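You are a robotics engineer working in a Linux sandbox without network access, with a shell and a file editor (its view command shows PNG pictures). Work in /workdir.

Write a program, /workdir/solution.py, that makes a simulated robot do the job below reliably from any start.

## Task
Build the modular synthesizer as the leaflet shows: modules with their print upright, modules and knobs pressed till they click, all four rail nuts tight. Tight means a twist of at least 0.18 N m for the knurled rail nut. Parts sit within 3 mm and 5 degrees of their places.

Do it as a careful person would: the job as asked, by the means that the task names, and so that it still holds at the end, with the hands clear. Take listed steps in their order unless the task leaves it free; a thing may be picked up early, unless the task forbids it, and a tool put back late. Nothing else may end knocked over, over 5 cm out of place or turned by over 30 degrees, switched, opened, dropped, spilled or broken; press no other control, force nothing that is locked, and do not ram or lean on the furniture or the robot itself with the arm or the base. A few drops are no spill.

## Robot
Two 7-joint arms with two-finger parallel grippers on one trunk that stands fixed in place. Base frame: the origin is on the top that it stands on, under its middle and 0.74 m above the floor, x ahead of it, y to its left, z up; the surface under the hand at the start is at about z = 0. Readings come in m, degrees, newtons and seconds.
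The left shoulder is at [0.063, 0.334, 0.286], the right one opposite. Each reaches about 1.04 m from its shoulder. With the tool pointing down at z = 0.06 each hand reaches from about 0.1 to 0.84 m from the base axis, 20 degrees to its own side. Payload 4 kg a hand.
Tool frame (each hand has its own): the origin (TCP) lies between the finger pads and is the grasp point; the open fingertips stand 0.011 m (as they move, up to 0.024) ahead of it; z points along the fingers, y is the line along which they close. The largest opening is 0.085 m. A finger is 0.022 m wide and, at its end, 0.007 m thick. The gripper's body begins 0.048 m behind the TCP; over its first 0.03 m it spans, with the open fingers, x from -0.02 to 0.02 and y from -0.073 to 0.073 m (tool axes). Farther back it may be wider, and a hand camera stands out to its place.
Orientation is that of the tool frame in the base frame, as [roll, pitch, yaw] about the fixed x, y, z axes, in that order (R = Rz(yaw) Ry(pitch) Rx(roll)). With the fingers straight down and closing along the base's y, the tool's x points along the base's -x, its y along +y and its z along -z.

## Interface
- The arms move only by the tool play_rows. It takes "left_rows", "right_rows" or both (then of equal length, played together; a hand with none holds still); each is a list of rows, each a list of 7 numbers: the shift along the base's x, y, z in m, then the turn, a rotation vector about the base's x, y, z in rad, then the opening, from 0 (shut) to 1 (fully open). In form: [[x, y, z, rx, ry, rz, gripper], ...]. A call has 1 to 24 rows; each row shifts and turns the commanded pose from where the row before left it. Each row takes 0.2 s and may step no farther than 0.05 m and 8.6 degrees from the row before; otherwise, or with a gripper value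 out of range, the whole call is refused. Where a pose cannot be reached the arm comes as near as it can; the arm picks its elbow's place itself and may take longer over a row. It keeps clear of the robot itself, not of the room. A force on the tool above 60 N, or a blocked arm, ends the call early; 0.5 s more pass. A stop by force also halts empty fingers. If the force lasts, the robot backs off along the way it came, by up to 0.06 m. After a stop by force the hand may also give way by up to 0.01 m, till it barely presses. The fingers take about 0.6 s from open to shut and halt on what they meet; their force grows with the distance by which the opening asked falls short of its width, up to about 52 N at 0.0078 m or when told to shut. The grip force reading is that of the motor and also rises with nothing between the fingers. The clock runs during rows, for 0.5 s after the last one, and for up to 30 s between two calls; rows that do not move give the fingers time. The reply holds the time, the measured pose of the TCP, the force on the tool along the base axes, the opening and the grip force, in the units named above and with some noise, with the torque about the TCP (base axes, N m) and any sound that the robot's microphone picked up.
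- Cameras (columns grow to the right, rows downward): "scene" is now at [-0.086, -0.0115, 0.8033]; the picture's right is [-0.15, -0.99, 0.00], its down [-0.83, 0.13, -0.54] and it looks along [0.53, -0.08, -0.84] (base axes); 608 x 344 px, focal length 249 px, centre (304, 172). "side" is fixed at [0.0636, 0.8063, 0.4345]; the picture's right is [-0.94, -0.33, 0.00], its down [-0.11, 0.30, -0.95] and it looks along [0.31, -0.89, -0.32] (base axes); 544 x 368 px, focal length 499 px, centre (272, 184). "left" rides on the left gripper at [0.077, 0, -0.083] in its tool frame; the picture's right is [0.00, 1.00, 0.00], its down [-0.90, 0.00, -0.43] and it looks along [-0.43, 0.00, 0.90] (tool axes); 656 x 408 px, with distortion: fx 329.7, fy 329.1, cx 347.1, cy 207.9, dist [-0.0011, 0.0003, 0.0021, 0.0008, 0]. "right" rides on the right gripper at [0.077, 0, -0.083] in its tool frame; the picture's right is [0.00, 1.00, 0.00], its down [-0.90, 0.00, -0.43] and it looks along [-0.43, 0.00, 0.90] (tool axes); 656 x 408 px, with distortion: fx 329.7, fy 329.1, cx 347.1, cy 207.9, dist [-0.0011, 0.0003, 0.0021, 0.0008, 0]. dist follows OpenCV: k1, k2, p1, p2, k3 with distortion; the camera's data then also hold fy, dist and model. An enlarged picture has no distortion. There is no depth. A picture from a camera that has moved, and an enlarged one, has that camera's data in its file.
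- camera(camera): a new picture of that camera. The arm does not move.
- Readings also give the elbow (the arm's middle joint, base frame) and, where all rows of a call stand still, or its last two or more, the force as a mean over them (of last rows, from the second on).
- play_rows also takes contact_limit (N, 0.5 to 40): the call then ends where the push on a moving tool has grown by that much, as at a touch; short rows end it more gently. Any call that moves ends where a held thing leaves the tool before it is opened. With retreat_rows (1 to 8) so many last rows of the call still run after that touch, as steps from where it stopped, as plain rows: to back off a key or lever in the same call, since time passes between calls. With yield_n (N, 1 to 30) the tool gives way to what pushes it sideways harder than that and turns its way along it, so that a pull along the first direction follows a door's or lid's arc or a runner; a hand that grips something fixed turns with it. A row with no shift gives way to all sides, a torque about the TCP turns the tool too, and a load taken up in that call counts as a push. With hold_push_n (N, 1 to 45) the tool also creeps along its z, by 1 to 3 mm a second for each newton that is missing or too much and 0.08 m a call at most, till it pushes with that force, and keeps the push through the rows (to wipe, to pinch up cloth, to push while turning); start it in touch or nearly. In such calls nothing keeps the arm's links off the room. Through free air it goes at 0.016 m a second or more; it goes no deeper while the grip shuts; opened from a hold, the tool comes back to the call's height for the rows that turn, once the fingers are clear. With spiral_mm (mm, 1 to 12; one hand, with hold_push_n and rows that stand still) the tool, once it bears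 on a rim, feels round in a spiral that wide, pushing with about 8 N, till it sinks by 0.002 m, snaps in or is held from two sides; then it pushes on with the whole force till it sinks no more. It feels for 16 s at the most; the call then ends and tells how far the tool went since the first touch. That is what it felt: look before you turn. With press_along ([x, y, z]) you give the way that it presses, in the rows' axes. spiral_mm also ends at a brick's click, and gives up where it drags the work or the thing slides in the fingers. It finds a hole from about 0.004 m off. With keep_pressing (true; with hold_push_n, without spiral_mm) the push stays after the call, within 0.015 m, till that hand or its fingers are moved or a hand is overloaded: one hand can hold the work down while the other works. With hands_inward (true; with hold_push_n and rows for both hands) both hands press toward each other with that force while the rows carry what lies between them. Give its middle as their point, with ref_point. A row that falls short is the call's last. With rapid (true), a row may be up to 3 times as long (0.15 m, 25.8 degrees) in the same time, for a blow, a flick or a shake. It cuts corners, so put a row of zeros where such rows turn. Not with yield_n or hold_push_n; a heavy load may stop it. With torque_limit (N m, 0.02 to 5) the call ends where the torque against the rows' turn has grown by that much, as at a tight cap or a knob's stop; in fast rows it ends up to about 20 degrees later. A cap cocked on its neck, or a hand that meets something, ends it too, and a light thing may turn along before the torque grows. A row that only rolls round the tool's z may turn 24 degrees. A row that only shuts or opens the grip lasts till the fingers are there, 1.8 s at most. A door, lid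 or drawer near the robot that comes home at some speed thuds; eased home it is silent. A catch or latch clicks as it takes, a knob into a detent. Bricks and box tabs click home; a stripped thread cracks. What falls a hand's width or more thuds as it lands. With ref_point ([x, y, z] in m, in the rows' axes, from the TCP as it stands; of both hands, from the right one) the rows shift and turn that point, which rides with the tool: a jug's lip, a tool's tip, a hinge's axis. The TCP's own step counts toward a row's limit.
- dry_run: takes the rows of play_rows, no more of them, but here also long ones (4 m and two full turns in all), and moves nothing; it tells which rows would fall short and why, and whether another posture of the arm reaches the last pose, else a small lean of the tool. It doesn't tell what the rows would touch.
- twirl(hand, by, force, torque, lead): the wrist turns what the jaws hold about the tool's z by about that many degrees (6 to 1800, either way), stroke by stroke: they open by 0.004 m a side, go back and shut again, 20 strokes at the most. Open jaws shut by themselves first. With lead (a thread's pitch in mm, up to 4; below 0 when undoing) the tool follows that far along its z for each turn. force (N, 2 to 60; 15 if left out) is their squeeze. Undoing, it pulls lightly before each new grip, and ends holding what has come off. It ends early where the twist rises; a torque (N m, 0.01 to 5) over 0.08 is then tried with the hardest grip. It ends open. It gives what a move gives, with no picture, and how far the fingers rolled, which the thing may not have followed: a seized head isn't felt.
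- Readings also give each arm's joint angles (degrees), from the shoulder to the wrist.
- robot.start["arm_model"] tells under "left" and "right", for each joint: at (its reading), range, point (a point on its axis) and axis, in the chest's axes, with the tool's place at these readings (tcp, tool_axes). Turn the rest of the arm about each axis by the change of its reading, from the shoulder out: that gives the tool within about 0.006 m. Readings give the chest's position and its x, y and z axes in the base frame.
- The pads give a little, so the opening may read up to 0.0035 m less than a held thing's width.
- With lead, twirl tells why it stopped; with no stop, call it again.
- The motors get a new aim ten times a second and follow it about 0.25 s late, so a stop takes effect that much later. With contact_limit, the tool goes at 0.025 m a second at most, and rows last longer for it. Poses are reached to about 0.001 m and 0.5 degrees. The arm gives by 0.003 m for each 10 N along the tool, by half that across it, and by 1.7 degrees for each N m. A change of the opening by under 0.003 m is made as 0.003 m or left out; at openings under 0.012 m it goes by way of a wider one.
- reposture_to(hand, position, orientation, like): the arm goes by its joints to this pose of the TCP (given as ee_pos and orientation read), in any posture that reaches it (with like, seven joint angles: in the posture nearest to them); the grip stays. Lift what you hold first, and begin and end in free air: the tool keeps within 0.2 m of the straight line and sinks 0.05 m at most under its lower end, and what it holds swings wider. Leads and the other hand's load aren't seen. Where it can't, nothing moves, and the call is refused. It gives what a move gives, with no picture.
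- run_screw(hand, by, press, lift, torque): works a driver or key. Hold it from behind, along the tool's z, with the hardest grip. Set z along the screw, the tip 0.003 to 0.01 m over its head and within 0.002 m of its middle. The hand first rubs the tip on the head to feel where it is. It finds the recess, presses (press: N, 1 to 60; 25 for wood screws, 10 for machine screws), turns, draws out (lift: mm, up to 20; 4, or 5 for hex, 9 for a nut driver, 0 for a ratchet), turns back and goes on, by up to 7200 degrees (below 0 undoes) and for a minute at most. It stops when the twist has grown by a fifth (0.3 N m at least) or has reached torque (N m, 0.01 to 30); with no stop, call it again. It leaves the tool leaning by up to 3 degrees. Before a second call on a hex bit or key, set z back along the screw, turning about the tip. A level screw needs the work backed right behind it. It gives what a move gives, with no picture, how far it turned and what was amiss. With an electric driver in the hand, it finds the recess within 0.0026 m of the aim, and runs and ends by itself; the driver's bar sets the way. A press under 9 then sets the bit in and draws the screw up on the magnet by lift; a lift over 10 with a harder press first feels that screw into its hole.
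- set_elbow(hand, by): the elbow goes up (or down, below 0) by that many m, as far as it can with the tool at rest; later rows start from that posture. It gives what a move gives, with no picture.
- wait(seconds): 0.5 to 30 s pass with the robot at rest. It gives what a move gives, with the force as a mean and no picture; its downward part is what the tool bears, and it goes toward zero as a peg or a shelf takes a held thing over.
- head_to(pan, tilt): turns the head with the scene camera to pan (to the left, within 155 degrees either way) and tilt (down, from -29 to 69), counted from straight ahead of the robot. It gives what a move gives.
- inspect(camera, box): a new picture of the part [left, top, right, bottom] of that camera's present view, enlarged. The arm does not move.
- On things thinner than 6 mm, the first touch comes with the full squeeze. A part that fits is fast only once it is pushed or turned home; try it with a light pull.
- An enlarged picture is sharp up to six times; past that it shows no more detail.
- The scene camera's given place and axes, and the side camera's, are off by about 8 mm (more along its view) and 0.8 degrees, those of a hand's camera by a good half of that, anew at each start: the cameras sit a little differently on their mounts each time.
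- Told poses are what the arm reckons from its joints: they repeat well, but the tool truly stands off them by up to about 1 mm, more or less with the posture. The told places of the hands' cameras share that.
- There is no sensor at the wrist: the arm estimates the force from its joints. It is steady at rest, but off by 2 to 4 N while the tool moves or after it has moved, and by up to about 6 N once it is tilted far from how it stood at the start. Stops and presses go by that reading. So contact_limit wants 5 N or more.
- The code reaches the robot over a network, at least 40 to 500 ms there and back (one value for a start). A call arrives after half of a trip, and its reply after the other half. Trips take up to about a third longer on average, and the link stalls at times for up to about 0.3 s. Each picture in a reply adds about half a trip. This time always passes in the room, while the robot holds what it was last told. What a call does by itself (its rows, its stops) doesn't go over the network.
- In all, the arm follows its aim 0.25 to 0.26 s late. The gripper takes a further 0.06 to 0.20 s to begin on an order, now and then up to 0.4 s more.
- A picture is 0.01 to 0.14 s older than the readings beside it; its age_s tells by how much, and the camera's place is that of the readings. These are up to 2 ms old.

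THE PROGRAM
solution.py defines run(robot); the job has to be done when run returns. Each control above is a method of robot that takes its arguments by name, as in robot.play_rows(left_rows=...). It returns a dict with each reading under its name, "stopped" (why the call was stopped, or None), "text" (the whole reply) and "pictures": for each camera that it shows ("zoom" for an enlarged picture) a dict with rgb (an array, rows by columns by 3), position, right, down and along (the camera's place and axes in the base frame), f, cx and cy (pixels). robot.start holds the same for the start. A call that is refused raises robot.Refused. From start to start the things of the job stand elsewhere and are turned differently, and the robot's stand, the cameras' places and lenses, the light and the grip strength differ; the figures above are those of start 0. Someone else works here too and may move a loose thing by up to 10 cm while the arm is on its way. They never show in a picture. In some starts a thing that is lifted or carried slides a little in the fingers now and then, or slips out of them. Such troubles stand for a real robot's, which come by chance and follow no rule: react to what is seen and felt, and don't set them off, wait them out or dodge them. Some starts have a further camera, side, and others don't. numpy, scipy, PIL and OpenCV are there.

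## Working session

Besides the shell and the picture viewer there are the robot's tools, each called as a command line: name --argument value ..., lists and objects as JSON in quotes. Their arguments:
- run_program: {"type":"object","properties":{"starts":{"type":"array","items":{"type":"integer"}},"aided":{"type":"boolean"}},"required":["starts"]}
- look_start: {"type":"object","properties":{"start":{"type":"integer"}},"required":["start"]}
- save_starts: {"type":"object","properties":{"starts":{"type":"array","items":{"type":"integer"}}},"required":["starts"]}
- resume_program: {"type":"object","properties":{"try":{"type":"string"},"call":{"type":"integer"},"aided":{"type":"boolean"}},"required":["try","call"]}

Start 0 reads:
clock: 0.0
left_ee_pos: [0.4592, -0.0216, 0.373]
left_orientation: [180.0, 0.0, 180.0]
left_ft_force: [0.0, 0.0, 0.0]
left_wrist_torque: [0.0, 0.0, 0.0]
left_gripper_width: 0.0851
left_gripper_force: 0.0
left_joint angles: [35.5, 32.2, -12.7, 51.2, 6.8, 97.2, 134.6]
left_elbow: [0.245, 0.205, 0.643]
right_ee_pos: [0.4263, -0.5838, 0.2723]
right_orientation: [-180.0, 0.0, -179.9]
right_ft_force: [0.0, 0.0, 0.0]
right_wrist_torque: [0.0, 0.0, 0.0]
right_gripper_width: 0.0851
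right_gripper_force: 0.0
right_joint angles: [-19.7, 20.8, 21.5, 88.3, -7.8, 72.3, -137.5]
right_elbow: [0.2011, -0.3868, 0.678]
chest position: [0.0, -0.0001, 0.286]
chest axes: [[1.0, -0.0004, 0.0], [0.0004, 1.0, 0.0], [0.0, 0.0, 1.0]]
head pan, tilt: [-8.9, 57.6]
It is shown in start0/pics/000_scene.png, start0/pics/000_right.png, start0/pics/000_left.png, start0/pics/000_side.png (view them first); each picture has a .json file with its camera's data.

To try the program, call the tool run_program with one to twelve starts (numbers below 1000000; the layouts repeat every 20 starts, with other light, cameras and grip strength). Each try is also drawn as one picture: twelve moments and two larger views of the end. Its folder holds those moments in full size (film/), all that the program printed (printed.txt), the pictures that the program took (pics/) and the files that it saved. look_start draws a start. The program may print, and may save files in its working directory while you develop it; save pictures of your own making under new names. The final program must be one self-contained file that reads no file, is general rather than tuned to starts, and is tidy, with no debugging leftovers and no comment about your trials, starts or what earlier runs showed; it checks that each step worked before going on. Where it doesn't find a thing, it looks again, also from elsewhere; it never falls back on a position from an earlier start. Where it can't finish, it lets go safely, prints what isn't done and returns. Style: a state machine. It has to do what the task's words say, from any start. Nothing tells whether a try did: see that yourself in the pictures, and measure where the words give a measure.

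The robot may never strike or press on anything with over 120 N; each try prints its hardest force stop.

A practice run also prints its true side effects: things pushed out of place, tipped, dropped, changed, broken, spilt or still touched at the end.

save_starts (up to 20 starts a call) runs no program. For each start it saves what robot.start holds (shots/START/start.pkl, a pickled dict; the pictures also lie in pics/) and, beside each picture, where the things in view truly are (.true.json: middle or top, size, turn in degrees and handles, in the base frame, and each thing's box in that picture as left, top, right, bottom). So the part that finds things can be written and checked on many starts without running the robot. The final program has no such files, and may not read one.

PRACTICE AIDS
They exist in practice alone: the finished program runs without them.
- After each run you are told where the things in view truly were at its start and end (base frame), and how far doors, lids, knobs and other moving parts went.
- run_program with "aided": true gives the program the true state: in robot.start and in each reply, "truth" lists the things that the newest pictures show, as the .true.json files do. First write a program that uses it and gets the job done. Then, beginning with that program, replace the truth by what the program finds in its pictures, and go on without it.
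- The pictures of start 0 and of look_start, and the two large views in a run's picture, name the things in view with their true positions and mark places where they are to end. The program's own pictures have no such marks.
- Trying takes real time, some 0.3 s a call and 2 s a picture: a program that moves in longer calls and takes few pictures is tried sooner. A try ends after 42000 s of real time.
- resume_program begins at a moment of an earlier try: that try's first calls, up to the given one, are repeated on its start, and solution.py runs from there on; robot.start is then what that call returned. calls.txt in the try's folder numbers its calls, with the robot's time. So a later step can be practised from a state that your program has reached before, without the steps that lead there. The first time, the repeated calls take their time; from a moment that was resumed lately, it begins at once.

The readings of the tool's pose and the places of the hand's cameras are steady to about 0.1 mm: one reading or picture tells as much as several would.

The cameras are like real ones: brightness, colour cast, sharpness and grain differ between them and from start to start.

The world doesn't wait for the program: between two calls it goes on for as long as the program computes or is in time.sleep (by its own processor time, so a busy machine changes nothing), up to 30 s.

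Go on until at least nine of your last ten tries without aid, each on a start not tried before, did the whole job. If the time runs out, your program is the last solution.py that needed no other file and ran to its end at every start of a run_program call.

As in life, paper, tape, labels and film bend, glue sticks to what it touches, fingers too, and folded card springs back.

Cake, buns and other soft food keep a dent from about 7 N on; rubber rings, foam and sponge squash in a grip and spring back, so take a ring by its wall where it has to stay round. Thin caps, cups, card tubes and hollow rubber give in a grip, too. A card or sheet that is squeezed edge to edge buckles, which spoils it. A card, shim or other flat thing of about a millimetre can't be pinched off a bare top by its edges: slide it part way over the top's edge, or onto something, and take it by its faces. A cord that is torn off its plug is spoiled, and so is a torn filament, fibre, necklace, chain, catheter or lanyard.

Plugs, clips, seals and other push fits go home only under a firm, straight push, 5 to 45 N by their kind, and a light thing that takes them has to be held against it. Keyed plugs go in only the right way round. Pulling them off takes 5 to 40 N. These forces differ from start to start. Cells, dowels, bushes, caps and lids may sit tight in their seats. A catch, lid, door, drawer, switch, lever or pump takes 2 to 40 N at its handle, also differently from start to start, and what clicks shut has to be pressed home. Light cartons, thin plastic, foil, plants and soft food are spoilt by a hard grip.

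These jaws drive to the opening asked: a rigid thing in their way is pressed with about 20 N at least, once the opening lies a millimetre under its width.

```bash
cd /workdir; ls -laR . | head -60; cat start0/pics/*.json | head -200; nproc; free -g; python3 -V
```

```text
.:
total 16
drwxr-xr-x  4 agent agent 4096 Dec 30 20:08 .
drwxr-xr-x 22 root  root  4096 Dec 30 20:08 ..
drwxr-xr-x  2 agent agent 4096 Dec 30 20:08 pics
drwxr-xr-x  3 agent agent 4096 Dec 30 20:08 start0

./pics:
total 8
drwxr-xr-x 2 agent agent 4096 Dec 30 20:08 .
drwxr-xr-x 4 agent agent 4096 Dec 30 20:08 ..

./start0:
total 12
drwxr-xr-x 3 agent agent 4096 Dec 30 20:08 .
drwxr-xr-x 4 agent agent 4096 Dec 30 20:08 ..
drwxr-xr-x 2 agent agent 4096 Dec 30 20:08 pics

./start0/pics:
total 1420
drwxr-xr-x 2 agent agent   4096 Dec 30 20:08 .
drwxr-xr-x 3 agent agent   4096 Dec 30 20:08 ..
-rw-r--r-- 1 agent agent    269 Jan  1  1970 000_left.json
-rw-r--r-- 1 agent agent 342143 Jan  1  1970 000_left.png
-rw-r--r-- 1 agent agent    273 Jan  1  1970 000_right.json
-rw-r--r-- 1 agent agent 389715 Jan  1  1970 000_right.png
-rw-r--r-- 1 agent agent    199 Jan  1  1970 000_scene.json
-rw-r--r-- 1 agent agent 331417 Jan  1  1970 000_scene.png
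-rw-r--r-- 1 agent agent    198 Jan  1  1970 000_side.json
-rw-r--r-- 1 agent agent 356473 Jan  1  1970 000_side.png
{"position": [0.382, -0.0203, 0.4554], "right": [0.0, 1.0, 0.0012], "down": [0.9028, -0.0006, 0.4301], "along": [0.4301, 0.001, -0.9028], "f": 329.7, "cx": 347.1, "cy": 207.9, "fy": 329.1, "dist": [-0.0011, 0.0003, 0.0021, 0.0008, 0], "model": "radial", "age_s": 0.131}{"position": [0.3491, -0.5835, 0.3554], "right": [-0.0024, 1.0, 0.0001], "down": [0.9028, 0.0023, 0.4299], "along": [0.4299, 0.001, -0.9029], "f": 329.7, "cx": 347.1, "cy": 207.9, "fy": 329.1, "dist": [-0.0011, 0.0003, 0.0021, 0.0008, 0], "model": "radial", "age_s": 0.136}{"position": [-0.086, -0.0115, 0.8033], "right": [-0.1545, -0.988, 0.0], "down": [-0.8346, 0.1305, -0.5351], "along": [0.5287, -0.0827, -0.8448], "f": 248.9, "cx": 304.0, "cy": 172.0, "age_s": 0.129}{"position": [0.0636, 0.8063, 0.4345], "right": [-0.9439, -0.3304, 0.0], "down": [-0.1059, 0.3026, -0.9472], "along": [0.3129, -0.894, -0.3206], "f": 499.1, "cx": 272.0, "cy": 184.0, "age_s": 0.122}2
               total        used        free      shared  buff/cache   available
Mem:               3           0           3           0           0           3
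Swap:              0           0           0
Python 3.13.15
```

View /workdir/start0/pics/000_scene.png

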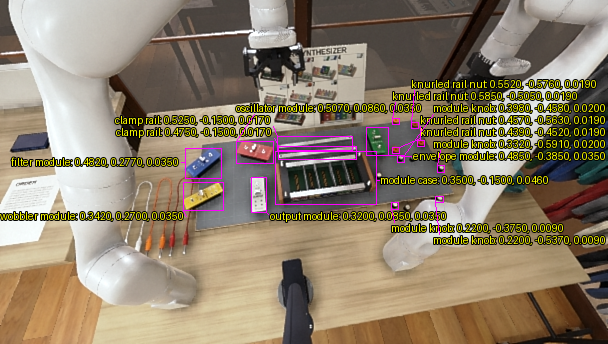

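View /workdir/start0/pics/000_right.png

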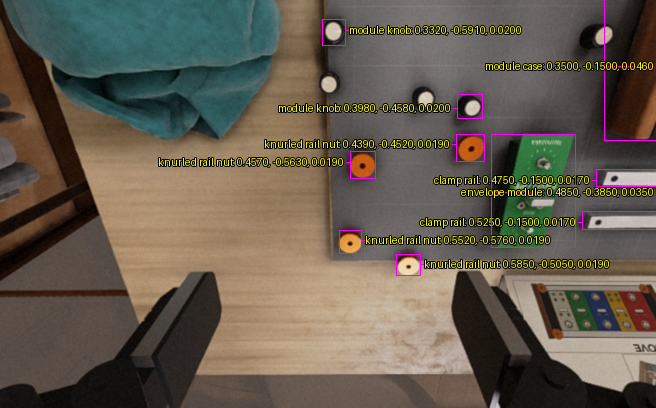

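View /workdir/start0/pics/000_left.png

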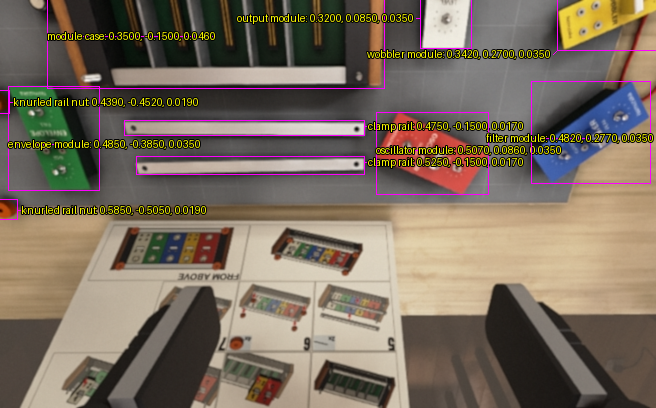

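View /workdir/start0/pics/000_side.png

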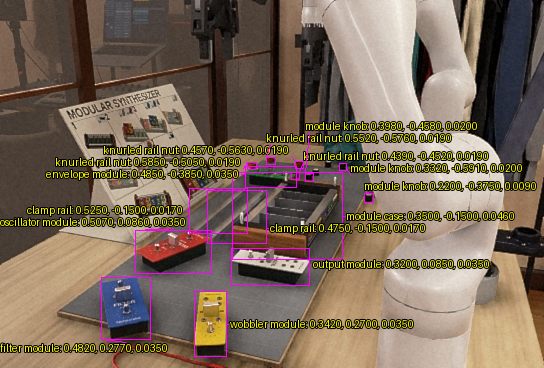

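save_starts --starts '[0,1,2,3,4,5,6,7,8,9,10,11,12,13,14,15,16,17,18,19]'

```text
shots/0: start.pkl, pics/000_scene.true.json, pics/000_right.true.json, pics/000_left.true.json, pics/000_side.true.json
shots/1: start.pkl, pics/000_scene.true.json, pics/000_right.true.json, pics/000_left.true.json, pics/000_side.true.json
shots/2: start.pkl, pics/000_scene.true.json, pics/000_right.true.json, pics/000_left.true.json, pics/000_side.true.json
shots/3: start.pkl, pics/000_scene.true.json, pics/000_right.true.json, pics/000_left.true.json, pics/000_side.true.json
shots/4: start.pkl, pics/000_scene.true.json, pics/000_right.true.json, pics/000_left.true.json, pics/000_side.true.json
shots/5: start.pkl, pics/000_scene.true.json, pics/000_right.true.json, pics/000_left.true.json, pics/000_side.true.json
shots/6: start.pkl, pics/000_scene.true.json, pics/000_right.true.json, pics/000_left.true.json, pics/000_side.true.json
shots/7: start.pkl, pics/000_scene.true.json, pics/000_right.true.json, pics/000_left.true.json, pics/000_side.true.json
shots/8: start.pkl, pics/000_scene.true.json, pics/000_right.true.json, pics/000_left.true.json, pics/000_side.true.json
shots/9: start.pkl, pics/000_scene.true.json, pics/000_right.true.json, pics/000_left.true.json, pics/000_side.true.json
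shots/10: start.pkl, pics/000_scene.true.json, pics/000_right.true.json, pics/000_left.true.json, pics/000_side.true.json
shots/11: start.pkl, pics/000_scene.true.json, pics/000_right.true.json, pics/000_left.true.json, pics/000_side.true.json
shots/12: start.pkl, pics/000_scene.true.json, pics/000_right.true.json, pics/000_left.true.json, pics/000_side.true.json
shots/13: start.pkl, pics/000_scene.true.json, pics/000_right.true.json, pics/000_left.true.json, pics/000_side.true.json
shots/14: start.pkl, pics/000_scene.true.json, pics/000_right.true.json, pics/000_left.true.json, pics/000_side.true.json
shots/15: start.pkl, pics/000_scene.true.json, pics/000_right.true.json, pics/000_left.true.json, pics/000_side.true.json
shots/16: start.pkl, pics/000_scene.true.json, pics/000_right.true.json, pics/000_left.true.json, pics/000_side.true.json
shots/17: start.pkl, pics/000_scene.true.json, pics/000_right.true.json, pics/000_left.true.json, pics/000_side.true.json
shots/18: start.pkl, pics/000_scene.true.json, pics/000_right.true.json, pics/000_left.true.json, pics/000_side.true.json
shots/19: start.pkl, pics/000_scene.true.json, pics/000_right.true.json, pics/000_left.true.json, pics/000_side.true.json
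```

```bash
cd /workdir; ls shots/0 shots/0/pics; cat shots/0/pics/000_scene.true.json; echo; python3 -c "
import pickle,pprint
s=pickle.load(open('shots/0/start.pkl','rb'))
for k,v in s.items():
    if k=='pictures':
        for c,p in v.items(): print(c,{a:(b if a!='rgb' else b.shape) for a,b in p.items()})
    else: print(k, v)
"; pip list 2>/dev/null
```

```text
shots/0:
pics
start.pkl

shots/0/pics:
000_left.json
000_left.png
000_left.true.json
000_right.json
000_right.png
000_right.true.json
000_scene.json
000_scene.png
000_scene.true.json
000_side.json
000_side.png
000_side.true.json
{"time_s": 0.0, "things": [{"name": "module case", "centre": [0.35, -0.15, 0.046], "size": [0.332, 0.144, 0.07], "yaw": -90.0, "tilt": 0, "foot_top_z": [0.011, 0.081], "box": [275, 151, 376, 204]}, {"name": "clamp rail", "centre": [0.475, -0.15, 0.017], "size": [0.302, 0.015, 0.011], "yaw": -91.0, "tilt": 0, "foot_top_z": [0.011, 0.022], "box": [278, 146, 356, 159]}, {"name": "clamp rail", "centre": [0.525, -0.15, 0.017], "size": [0.302, 0.015, 0.011], "yaw": -89.0, "tilt": 0, "foot_top_z": [0.011, 0.022], "box": [277, 136, 352, 150]}, {"name": "oscillator module", "centre": [0.507, 0.086, 0.035], "size": [0.06, 0.128, 0.048], "yaw": -24.0, "tilt": 0, "foot_top_z": [0.011, 0.059], "box": [236, 141, 273, 163]}, {"name": "wobbler module", "centre": [0.342, 0.27, 0.035], "size": [0.04, 0.128, 0.048], "yaw": 24.0, "tilt": 0, "foot_top_z": [0.011, 0.059], "box": [183, 182, 223, 210]}, {"name": "filter module", "centre": [0.482, 0.277, 0.035], "size": [0.055, 0.128, 0.048], "yaw": -138.0, "tilt": 0, "foot_top_z": [0.011, 0.059], "box": [185, 148, 221, 178]}, {"name": "envelope module", "centre": [0.485, -0.385, 0.035], "size": [0.05, 0.128, 0.048], "yaw": -90.0, "tilt": 0, "foot_top_z": [0.011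, 0.059], "box": [366, 127, 388, 155]}, {"name": "output module", "centre": [0.32, 0.085, 0.035], "size": [0.045, 0.128, 0.048], "yaw": -90.0, "tilt": 0, "foot_top_z": [0.011, 0.059], "box": [251, 177, 266, 212]}, {"name": "knurled rail nut", "centre": [0.439, -0.452, 0.019], "size": [0.026, 0.026, 0.015], "yaw": -172.0, "tilt": 0, "foot_top_z": [0.011, 0.026], "box": [392, 147, 399, 153]}, {"name": "knurled rail nut", "centre": [0.457, -0.563, 0.019], "size": [0.026, 0.026, 0.015], "yaw": -95.0, "tilt": 0, "foot_top_z": [0.011, 0.026], "box": [417, 140, 424, 146]}, {"name": "knurled rail nut", "centre": [0.585, -0.505, 0.019], "size": [0.026, 0.026, 0.015], "yaw": 157.0, "tilt": 0, "foot_top_z": [0.011, 0.026], "box": [392, 118, 399, 124]}, {"name": "knurled rail nut", "centre": [0.552, -0.576, 0.019], "size": [0.026, 0.026, 0.015], "yaw": 161.0, "tilt": 0, "foot_top_z": [0.011, 0.026], "box": [411, 122, 418, 128]}, {"name": "module knob", "centre": [0.22, -0.375, 0.009], "size": [0.02, 0.02, 0.017], "yaw": -24.0, "tilt": 0, "foot_top_z": [0.0, 0.017], "box": [391, 202, 398, 209]}, {"name": "module knob", "centre": [0.332, -0.591, 0.02], "size": [0.02, 0.02, 0.017], "yaw": -1.0, "tilt": 0, "foot_top_z": [0.011, 0.028], "box": [437, 165, 444, 172]}, {"name": "module knob", "centre": [0.398, -0.458, 0.02], "size": [0.02, 0.02, 0.017], "yaw": 122.0, "tilt": 0, "foot_top_z": [0.011, 0.028], "box": [397, 155, 404, 162]}, {"name": "module knob", "centre": [0.22, -0.537, 0.009], "size": [0.02, 0.02, 0.017], "yaw": -175.0, "tilt": 0, "foot_top_z": [0.0, 0.017], "box": [435, 196, 443, 202]}]}
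stopped None
text clock: 0.0
left_ee_pos: [0.4592, -0.0216, 0.373]
left_orientation: [180.0, 0.0, 180.0]
left_ft_force: [0.0, 0.0, 0.0]
left_wrist_torque: [0.0, 0.0, 0.0]
left_gripper_width: 0.0851
left_gripper_force: 0.0
left_joint angles: [35.5, 32.2, -12.7, 51.2, 6.8, 97.2, 134.6]
left_elbow: [0.245, 0.205, 0.643]
right_ee_pos: [0.4263, -0.5838, 0.2723]
right_orientation: [-180.0, 0.0, -179.9]
right_ft_force: [0.0, 0.0, 0.0]
right_wrist_torque: [0.0, 0.0, 0.0]
right_gripper_width: 0.0851
right_gripper_force: 0.0
right_joint angles: [-19.7, 20.8, 21.5, 88.3, -7.8, 72.3, -137.5]
right_elbow: [0.2011, -0.3868, 0.678]
chest position: [0.0, -0.0001, 0.286]
chest axes: [[1.0, -0.0004, 0.0], [0.0004, 1.0, 0.0], [0.0, 0.0, 1.0]]
head pan, tilt: [-8.9, 57.6]
clock 0.0
left_ee_pos [0.4592, -0.0216, 0.373]
left_orientation [180.0, 0.0, 180.0]
left_ft_force [0.0, 0.0, 0.0]
left_wrist_torque [0.0, 0.0, 0.0]
left_gripper_width 0.0851
left_gripper_force 0.0
left_joint angles [35.5, 32.2, -12.7, 51.2, 6.8, 97.2, 134.6]
left_elbow [0.245, 0.205, 0.643]
right_ee_pos [0.4263, -0.5838, 0.2723]
right_orientation [-180.0, 0.0, -179.9]
right_ft_force [0.0, 0.0, 0.0]
right_wrist_torque [0.0, 0.0, 0.0]
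right_gripper_width 0.0851
right_gripper_force 0.0
right_joint angles [-19.7, 20.8, 21.5, 88.3, -7.8, 72.3, -137.5]
right_elbow [0.2011, -0.3868, 0.678]
chest position [0.0, -0.0001, 0.286]
chest axes [[1.0, -0.0004, 0.0], [0.0004, 1.0, 0.0], [0.0, 0.0, 1.0]]
head pan, tilt [-8.9, 57.6]
scene {'position': array([-0.086 , -0.0115,  0.8033]), 'right': array([-0.1545, -0.988 ,  0.    ]), 'down': array([-0.8346,  0.1305, -0.5351]), 'along': array([ 0.5287, -0.0827, -0.8448]), 'f': 248.9, 'cx': 304.0, 'cy': 172.0, 'age_s': 0.129, 'rgb': (344, 608, 3)}
right {'position': array([ 0.3491, -0.5835,  0.3554]), 'right': array([-2.4e-03,  1.0e+00,  1.0e-04]), 'down': array([0.9028, 0.0023, 0.4299]), 'along': array([ 0.4299,  0.001 , -0.9029]), 'f': 329.7, 'cx': 347.1, 'cy': 207.9, 'fy': 329.1, 'dist': array([-0.0011,  0.0003,  0.0021,  0.0008,  0.    ]), 'model': 'radial', 'age_s': 0.136, 'rgb': (408, 656, 3)}
left {'position': array([ 0.382 , -0.0203,  0.4554]), 'right': array([0.    , 1.    , 0.0012]), 'down': array([ 9.028e-01, -6.000e-04,  4.301e-01]), 'along': array([ 0.4301,  0.001 , -0.9028]), 'f': 329.7, 'cx': 347.1, 'cy': 207.9, 'fy': 329.1, 'dist': array([-0.0011,  0.0003,  0.0021,  0.0008,  0.    ]), 'model': 'radial', 'age_s': 0.131, 'rgb': (408, 656, 3)}
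side {'position': array([0.0636, 0.8063, 0.4345]), 'right': array([-0.9439, -0.3304,  0.    ]), 'down': array([-0.1059,  0.3026, -0.9472]), 'along': array([ 0.3129, -0.894 , -0.3206]), 'f': 499.1, 'cx': 272.0, 'cy': 184.0, 'age_s': 0.122, 'rgb': (368, 544, 3)}
arm_model {'left': {'at': [35.45, 32.23, -12.68, 51.16, 6.79, 97.19, 134.63], 'range': [[-175.0, 175.0], [-126.0, 126.0], [-175.0, 175.0], [2.0, 145.0], [-175.0, 175.0], [-117.0, 117.0], [-175.0, 175.0]], 'point': [[0.06, 0.33, -0.1283], [0.0631, 0.3344, 0.0], [0.1582, 0.2745, 0.178], [0.245, 0.205, 0.3567], [0.3857, 0.0535, 0.3836], [0.4594, -0.0214, 0.3968], [0.4593, -0.0215, 0.2294]], 'axis': [[0.0, 0.0, -1.0], [0.58, 0.8146, 0.0], [0.4344, -0.3093, 0.8459], [0.7171, 0.687, -0.117], [0.6969, -0.7061, 0.1252], [0.7117, 0.7025, 0.0003], [0.0002, 0.0002, -1.0]], 'slides': [False, False, False, False, False, False, False], 'tcp': [0.4593, -0.0215, 0.0873], 'tool_axes': [[-1.0, 0.0001, -0.0002], [0.0001, 1.0, 0.0002], [0.0002, 0.0002, -1.0]]}, 'right': {'at': [-19.73, 20.85, 21.52, 88.33, -7.83, 72.29, -137.49], 'range': [[-175.0, 175.0], [-126.0, 126.0], [-175.0, 175.0], [2.0, 145.0], [-175.0, 175.0], [-117.0, 117.0], [-175.0, 175.0]], 'point': [[0.06, -0.33, -0.1283], [0.0582, -0.3351, 0.0], [0.1265, -0.3663, 0.1966], [0.201, -0.3868, 0.3924], [0.3518, -0.5157, 0.3283], [0.4265, -0.5836, 0.2961], [0.4266, -0.5836, 0.1287]], 'axis': [[0.0, 0.0, 1.0], [0.3376, 0.9413, 0.0], [-0.335, 0.1201, -0.9345], [0.6368, 0.7599, -0.1306], [-0.704, 0.642, 0.3037], [0.6737, 0.739, -0.0007], [0.0001, 0.0009, 1.0]], 'slides': [False, False, False, False, False, False, False], 'tcp': [0.4266, -0.5838, -0.0134], 'tool_axes': [[-1.0, -0.0027, 0.0001], [-0.0027, 1.0, -0.0009], [-0.0001, -0.0009, -1.0]]}}
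```

```bash
cd /workdir; mkdir -p w; python3 -c "
import cv2,numpy as np,scipy,PIL; print(cv2.__version__,np.__version__,scipy.__version__,PIL.__version__)
import json,glob,pickle
for s in range(20):
    th={}
    for f in glob.glob(f'shots/{s}/pics/*.true.json'):
        for t in json.load(open(f))['things']:
            th[(t['name'],tuple(t['centre']))]=t
    st=pickle.load(open(f'shots/{s}/start.pkl','rb'))
    print('=== ',s, st['left_ee_pos'], st['right_ee_pos'], st['head pan, tilt'],list(st['pictures']), st['chest position'])
    for k in sorted(th):
        t=th[k]; print('  ',t['name'],t['centre'],t['size'],t['yaw'],t['tilt'])
" | head -150
python3 -c "
import cv2,numpy as np
for n in range(2):
  ims=[cv2.imread(f'shots/{s}/pics/000_scene.png') for s in range(n*10,n*10+10)]
  ims=[cv2.resize(i,(608,344)) for i in ims]+[np.zeros((344,608,3),np.uint8)]*2
  cv2.imwrite(f'w/sc{n}.png',np.vstack([np.hstack(ims[i*3:i*3+3]) for i in range(4)]))
"
```

```text
4.12.0 2.3.5 1.16.1 12.3.0
===  0 [0.4592, -0.0216, 0.373] [0.4263, -0.5838, 0.2723] [-8.9, 57.6] ['scene', 'right', 'left', 'side'] [0.0, -0.0001, 0.286]
   clamp rail [0.475, -0.15, 0.017] [0.302, 0.015, 0.011] -91.0 0
   clamp rail [0.525, -0.15, 0.017] [0.302, 0.015, 0.011] -89.0 0
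   envelope module [0.485, -0.385, 0.035] [0.05, 0.128, 0.048] -90.0 0
   filter module [0.482, 0.277, 0.035] [0.055, 0.128, 0.048] -138.0 0
   knurled rail nut [0.439, -0.452, 0.019] [0.026, 0.026, 0.015] -172.0 0
   knurled rail nut [0.457, -0.563, 0.019] [0.026, 0.026, 0.015] -95.0 0
   knurled rail nut [0.552, -0.576, 0.019] [0.026, 0.026, 0.015] 161.0 0
   knurled rail nut [0.585, -0.505, 0.019] [0.026, 0.026, 0.015] 157.0 0
   module case [0.35, -0.15, 0.046] [0.332, 0.144, 0.07] -90.0 0
   module knob [0.22, -0.537, 0.009] [0.02, 0.02, 0.017] -175.0 0
   module knob [0.22, -0.375, 0.009] [0.02, 0.02, 0.017] -24.0 0
   module knob [0.332, -0.591, 0.02] [0.02, 0.02, 0.017] -1.0 0
   module knob [0.398, -0.458, 0.02] [0.02, 0.02, 0.017] 122.0 0
   oscillator module [0.507, 0.086, 0.035] [0.06, 0.128, 0.048] -24.0 0
   output module [0.32, 0.085, 0.035] [0.045, 0.128, 0.048] -90.0 0
   wobbler module [0.342, 0.27, 0.035] [0.04, 0.128, 0.048] 24.0 0
===  1 [0.4594, -0.0043, 0.3735] [0.4478, -0.4408, 0.292] [5.7, 52.1] ['scene', 'right', 'left', 'side'] [0.0, -0.0001, 0.286]
   clamp rail [0.475, -0.1, 0.017] [0.302, 0.015, 0.011] -91.0 0
   clamp rail [0.519, -0.136, 0.017] [0.302, 0.015, 0.011] 92.0 0
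   envelope module [0.485, -0.335, 0.035] [0.05, 0.128, 0.048] -90.0 0
   filter module [0.425, 0.339, 0.035] [0.055, 0.128, 0.048] 83.0 0
   knurled rail nut [0.462, -0.527, 0.019] [0.026, 0.026, 0.015] -102.0 0
   knurled rail nut [0.507, -0.448, 0.019] [0.026, 0.026, 0.015] -153.0 0
   knurled rail nut [0.509, -0.565, 0.013] [0.026, 0.026, 0.015] 4.0 90
   knurled rail nut [0.568, -0.429, 0.019] [0.026, 0.026, 0.015] -165.0 0
   module case [0.35, -0.1, 0.046] [0.332, 0.144, 0.07] -90.0 0
   module knob [0.19, -0.448, 0.009] [0.02, 0.02, 0.017] -109.0 0
   module knob [0.239, -0.347, 0.02] [0.02, 0.02, 0.017] -113.0 0
   module knob [0.329, -0.323, 0.02] [0.02, 0.02, 0.017] -115.0 0
   module knob [0.394, -0.37, 0.02] [0.02, 0.02, 0.017] -147.0 0
   oscillator module [0.485, 0.145, 0.035] [0.06, 0.128, 0.048] -90.0 0
   output module [0.32, 0.135, 0.035] [0.045, 0.128, 0.048] -90.0 0
   wobbler module [0.27, 0.285, 0.035] [0.04, 0.128, 0.048] -161.0 0
===  2 [0.4569, -0.0534, 0.3733] [0.3831, -0.4512, 0.3599] [-18.2, 56.0] ['scene', 'right', 'left', 'side'] [-0.0001, 0.0001, 0.286]
   clamp rail [0.475, -0.15, 0.017] [0.302, 0.015, 0.011] -91.0 0
   clamp rail [0.525, -0.15, 0.017] [0.302, 0.015, 0.011] -89.0 0
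   envelope module [0.485, -0.385, 0.035] [0.05, 0.128, 0.048] -90.0 0
   filter module [0.517, 0.285, 0.035] [0.055, 0.128, 0.048] 62.0 0
   knurled rail nut [0.475, -0.468, 0.019] [0.026, 0.026, 0.015] 80.0 0
   knurled rail nut [0.51, -0.567, 0.019] [0.026, 0.026, 0.015] -33.0 0
   knurled rail nut [0.549, -0.455, 0.019] [0.026, 0.026, 0.015] 84.0 0
   knurled rail nut [0.599, -0.542, 0.009] [0.026, 0.026, 0.015] 69.0 25
   module case [0.35, -0.15, 0.046] [0.332, 0.144, 0.07] -90.0 0
   module knob [0.202, -0.563, 0.009] [0.02, 0.02, 0.017] 87.0 90
   module knob [0.216, -0.418, 0.009] [0.02, 0.02, 0.017] -155.0 0
   module knob [0.245, -0.479, 0.02] [0.02, 0.02, 0.017] -128.0 0
   module knob [0.335, -0.43, 0.02] [0.02, 0.02, 0.017] -99.0 0
   oscillator module [0.485, 0.095, 0.035] [0.06, 0.128, 0.048] -90.0 0
   output module [0.32, 0.085, 0.035] [0.045, 0.128, 0.048] -90.0 0
   wobbler module [0.352, 0.221, 0.035] [0.04, 0.128, 0.048] 148.0 0
===  3 [0.4794, 0.2555, 0.3309] [0.3646, -0.0941, 0.3549] [15.4, 59.3] ['scene', 'right', 'left', 'side'] [-0.0, -0.0002, 0.2857]
   clamp rail [0.475, 0.15, 0.017] [0.302, 0.015, 0.011] -91.0 0
   clamp rail [0.525, 0.15, 0.017] [0.302, 0.015, 0.011] -89.0 0
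   envelope module [0.485, -0.085, 0.035] [0.05, 0.128, 0.048] -90.0 0
   filter module [0.428, 0.593, 0.035] [0.055, 0.128, 0.048] 104.0 0
   knurled rail nut [0.501, -0.309, 0.01] [0.026, 0.026, 0.015] 115.0 26
   knurled rail nut [0.525, -0.15, 0.019] [0.026, 0.026, 0.015] -109.0 0
   knurled rail nut [0.557, -0.277, 0.019] [0.026, 0.026, 0.015] -45.0 0
   knurled rail nut [0.582, -0.128, 0.019] [0.026, 0.026, 0.015] 142.0 0
   module case [0.35, 0.15, 0.046] [0.332, 0.144, 0.07] -90.0 0
   module knob [0.2, -0.157, 0.009] [0.02, 0.02, 0.017] -76.0 0
   module knob [0.208, -0.097, 0.009] [0.02, 0.02, 0.017] 134.0 88
   module knob [0.245, -0.162, 0.02] [0.02, 0.02, 0.017] -7.0 0
   module knob [0.366, -0.102, 0.02] [0.02, 0.02, 0.017] -122.0 0
   oscillator module [0.515, 0.411, 0.035] [0.06, 0.128, 0.048] -95.0 0
   output module [0.32, 0.385, 0.035] [0.045, 0.128, 0.048] -90.0 0
   wobbler module [0.234, 0.49, 0.035] [0.04, 0.128, 0.048] -55.0 0
===  4 [0.5431, -0.003, 0.2972] [0.4372, -0.5256, 0.3208] [2.7, 60.7] ['scene', 'right', 'left', 'side'] [-0.0, -0.0001, 0.2856]
   clamp rail [0.475, -0.05, 0.017] [0.302, 0.015, 0.011] -91.0 0
   clamp rail [0.525, -0.05, 0.017] [0.302, 0.015, 0.011] -89.0 0
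   envelope module [0.485, -0.285, 0.035] [0.05, 0.128, 0.048] -90.0 0
   filter module [0.443, 0.374, 0.035] [0.055, 0.128, 0.048] 64.0 0
   knurled rail nut [0.459, -0.478, 0.019] [0.026, 0.026, 0.015] -12.0 0
   knurled rail nut [0.495, -0.36, 0.019] [0.026, 0.026, 0.015] 94.0 0
   knurled rail nut [0.569, -0.351, 0.019] [0.026, 0.026, 0.015] -94.0 0
   knurled rail nut [0.58, -0.461, 0.019] [0.026, 0.026, 0.015] -174.0 0
   module case [0.35, -0.05, 0.046] [0.332, 0.144, 0.07] -90.0 0
   module knob [0.195, -0.368, 0.009] [0.02, 0.02, 0.017] 12.0 0
   module knob [0.25, -0.485, 0.02] [0.02, 0.02, 0.017] 67.0 0
   module knob [0.363, -0.511, 0.009] [0.02, 0.02, 0.017] -26.0 0
   module knob [0.389, -0.328, 0.02] [0.02, 0.02, 0.017] -29.0 0
   oscillator module [0.493, 0.241, 0.035] [0.06, 0.128, 0.048] 74.0 0
   output module [0.32, 0.185, 0.035] [0.045, 0.128, 0.048] -90.0 0
   wobbler module [0.219, 0.282, 0.033] [0.04, 0.128, 0.048] 104.0 11
===  5 [0.4578, -0.044, 0.3714] [0.4233, -0.4539, 0.3288] [-15.9, 58.4] ['scene', 'right', 'left', 'side'] [-0.0002, -0.0001, 0.2857]
   clamp rail [0.475, -0.15, 0.017] [0.302, 0.015, 0.011] -91.0 0
   clamp rail [0.525, -0.15, 0.017] [0.302, 0.015, 0.011] -89.0 0
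   envelope module [0.43, -0.557, 0.035] [0.05, 0.128, 0.048] -11.0 0
   filter module [0.502, 0.253, 0.035] [0.055, 0.128, 0.048] -12.0 0
   knurled rail nut [0.512, -0.61, 0.011] [0.026, 0.026, 0.015] 180.0 52
   knurled rail nut [0.521, -0.499, 0.019] [0.026, 0.026, 0.015] 100.0 0
   knurled rail nut [0.571, -0.5, 0.019] [0.026, 0.026, 0.015] -78.0 0
   knurled rail nut [0.58, -0.557, 0.019] [0.026, 0.026, 0.015] 12.0 0
   module case [0.35, -0.15, 0.046] [0.332, 0.144, 0.07] -90.0 0
   module knob [0.197, -0.539, 0.009] [0.02, 0.02, 0.017] -57.0 0
   module knob [0.212, -0.589, 0.009] [0.02, 0.02, 0.017] 69.0 0
   module knob [0.306, -0.362, 0.02] [0.02, 0.02, 0.017] -85.0 0
   module knob [0.322, -0.614, 0.009] [0.02, 0.02, 0.017] 180.0 90
   oscillator module [0.485, 0.095, 0.035] [0.06, 0.128, 0.048] -90.0 0
   output module [0.32, 0.085, 0.035] [0.045, 0.128, 0.048] -90.0 0
   wobbler module [0.32, 0.255, 0.035] [0.04, 0.128, 0.048] -44.0 0
===  6 [0.5413, -0.0469, 0.29] [0.2078, -0.782, 0.2965] [-10.2, 47.4] ['scene', 'right', 'left', 'side'] [0.0002, 0.0, 0.286]
   clamp rail [0.475, -0.25, 0.017] [0.302, 0.015, 0.011] -91.0 0
   clamp rail [0.525, -0.25, 0.017] [0.302, 0.015, 0.011] -89.0 0
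   envelope module [0.485, -0.485, 0.035] [0.05, 0.128, 0.048] -90.0 0
   filter module [0.49, 0.134, 0.035] [0.055, 0.128, 0.048] 3.0 0
   knurled rail nut [0.436, -0.65, 0.019] [0.026, 0.026, 0.015] 102.0 0
   knurled rail nut [0.487, -0.612, 0.019] [0.026, 0.026, 0.015] -87.0 0
   knurled rail nut [0.528, -0.66, 0.019] [0.026, 0.026, 0.015] -26.0 0
   knurled rail nut [0.58, -0.58, 0.019] [0.026, 0.026, 0.015] -134.0 0
   module case [0.35, -0.25, 0.046] [0.332, 0.144, 0.07] -90.0 0
   module knob [0.236, -0.593, 0.02] [0.02, 0.02, 0.017] -14.0 0
   module knob [0.266, -0.721, 0.009] [0.02, 0.02, 0.017] 12.0 90
   module knob [0.342, -0.606, 0.02] [0.02, 0.02, 0.017] -55.0 0
   module knob [0.384, -0.567, 0.02] [0.02, 0.02, 0.017] 74.0 0
   oscillator module [0.485, -0.005, 0.035] [0.06, 0.128, 0.048] -90.0 0
   output module [0.32, -0.015, 0.035] [0.045, 0.128, 0.048] -90.0 0
   wobbler module [0.332, 0.105, 0.035] [0.04, 0.128, 0.048] 147.0 0
===  7 [0.4181, 0.1916, 0.3145] [0.4473, -0.1056, 0.2936] [29.2, 61.3] ['scene', 'right', 'left', 'side'] [-0.0001, 0.0001, 0.2859]
   clamp rail [0.475, 0.15, 0.017] [0.302, 0.015, 0.011] -91.0 0
   clamp rail [0.525, 0.15, 0.017] [0.302, 0.015, 0.011] -89.0 0
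   envelope module [0.542, -0.124, 0.035] [0.05, 0.128, 0.048] -105.0 0
   filter module [0.52, 0.546, 0.035] [0.055, 0.128, 0.048] 60.0 0
   knurled rail nut [0.49, -0.288, 0.019] [0.026, 0.026, 0.015] 58.0 0
   knurled rail nut [0.501, -0.222, 0.019] [0.026, 0.026, 0.015] -31.0 0
   knurled rail nut [0.554, -0.198, 0.019] [0.026, 0.026, 0.015] -72.0 0
   knurled rail nut [0.612, -0.21, 0.013] [0.026, 0.026, 0.015] 83.0 90
   module case [0.35, 0.15, 0.046] [0.332, 0.144, 0.07] -90.0 0
   module knob [0.209, -0.052, 0.009] [0.02, 0.02, 0.017] 128.0 0
   module knob [0.241, -0.197, 0.02] [0.02, 0.02, 0.017] 10.0 0
   module knob [0.269, -0.292, 0.02] [0.02, 0.02, 0.017] 138.0 0
   module knob [0.376, -0.272, 0.02] [0.02, 0.02, 0.017] 162.0 0
   oscillator module [0.485, 0.395, 0.035] [0.06, 0.128, 0.048] -90.0 0
   output module [0.32, 0.385, 0.035] [0.045, 0.128, 0.048] -90.0 0
   wobbler module [0.312, 0.544, 0.035] [0.04, 0.128, 0.048] -106.0 0
===  8 [0.459, 0.029, 0.3725] [0.3524, -0.2948, 0.3476] [-8.7, 62.2] ['scene', 'right', 'left', 'side'] [0.0, -0.0, 0.2858]
   clamp rail [0.425, 0.0, 0.017] [0.302, 0.015, 0.011] -91.0 0
   clamp rail [0.475, 0.0, 0.017] [0.302, 0.015, 0.011] -89.0 0
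   envelope module [0.51, -0.256, 0.035] [0.05, 0.128, 0.048] -173.0 0
   filter module [0.437, 0.421, 0.035] [0.055, 0.128, 0.048] 58.0 0
   knurled rail nut [0.391, -0.37, 0.019] [0.026, 0.026, 0.015] 90.0 0
   knurled rail nut [0.429, -0.313, 0.019] [0.026, 0.026, 0.015] -148.0 0
   knurled rail nut [0.438, -0.245, 0.019] [0.026, 0.026, 0.015] -25.0 0
   knurled rail nut [0.464, -0.424, 0.019] [0.026, 0.026, 0.015] -162.0 0
   module case [0.3, 0.0, 0.046] [0.332, 0.144, 0.07] -90.0 0
   module knob [0.271, -0.261, 0.02] [0.02, 0.02, 0.017] -32.0 0
   module knob [0.288, -0.215, 0.02] [0.02, 0.02, 0.017] 180.0 0
   module knob [0.364, -0.42, 0.02] [0.02, 0.02, 0.017] 99.0 0Exception ignored on flushing sys.stdout:
BrokenPipeError: [Errno 32] Broken pipe
```

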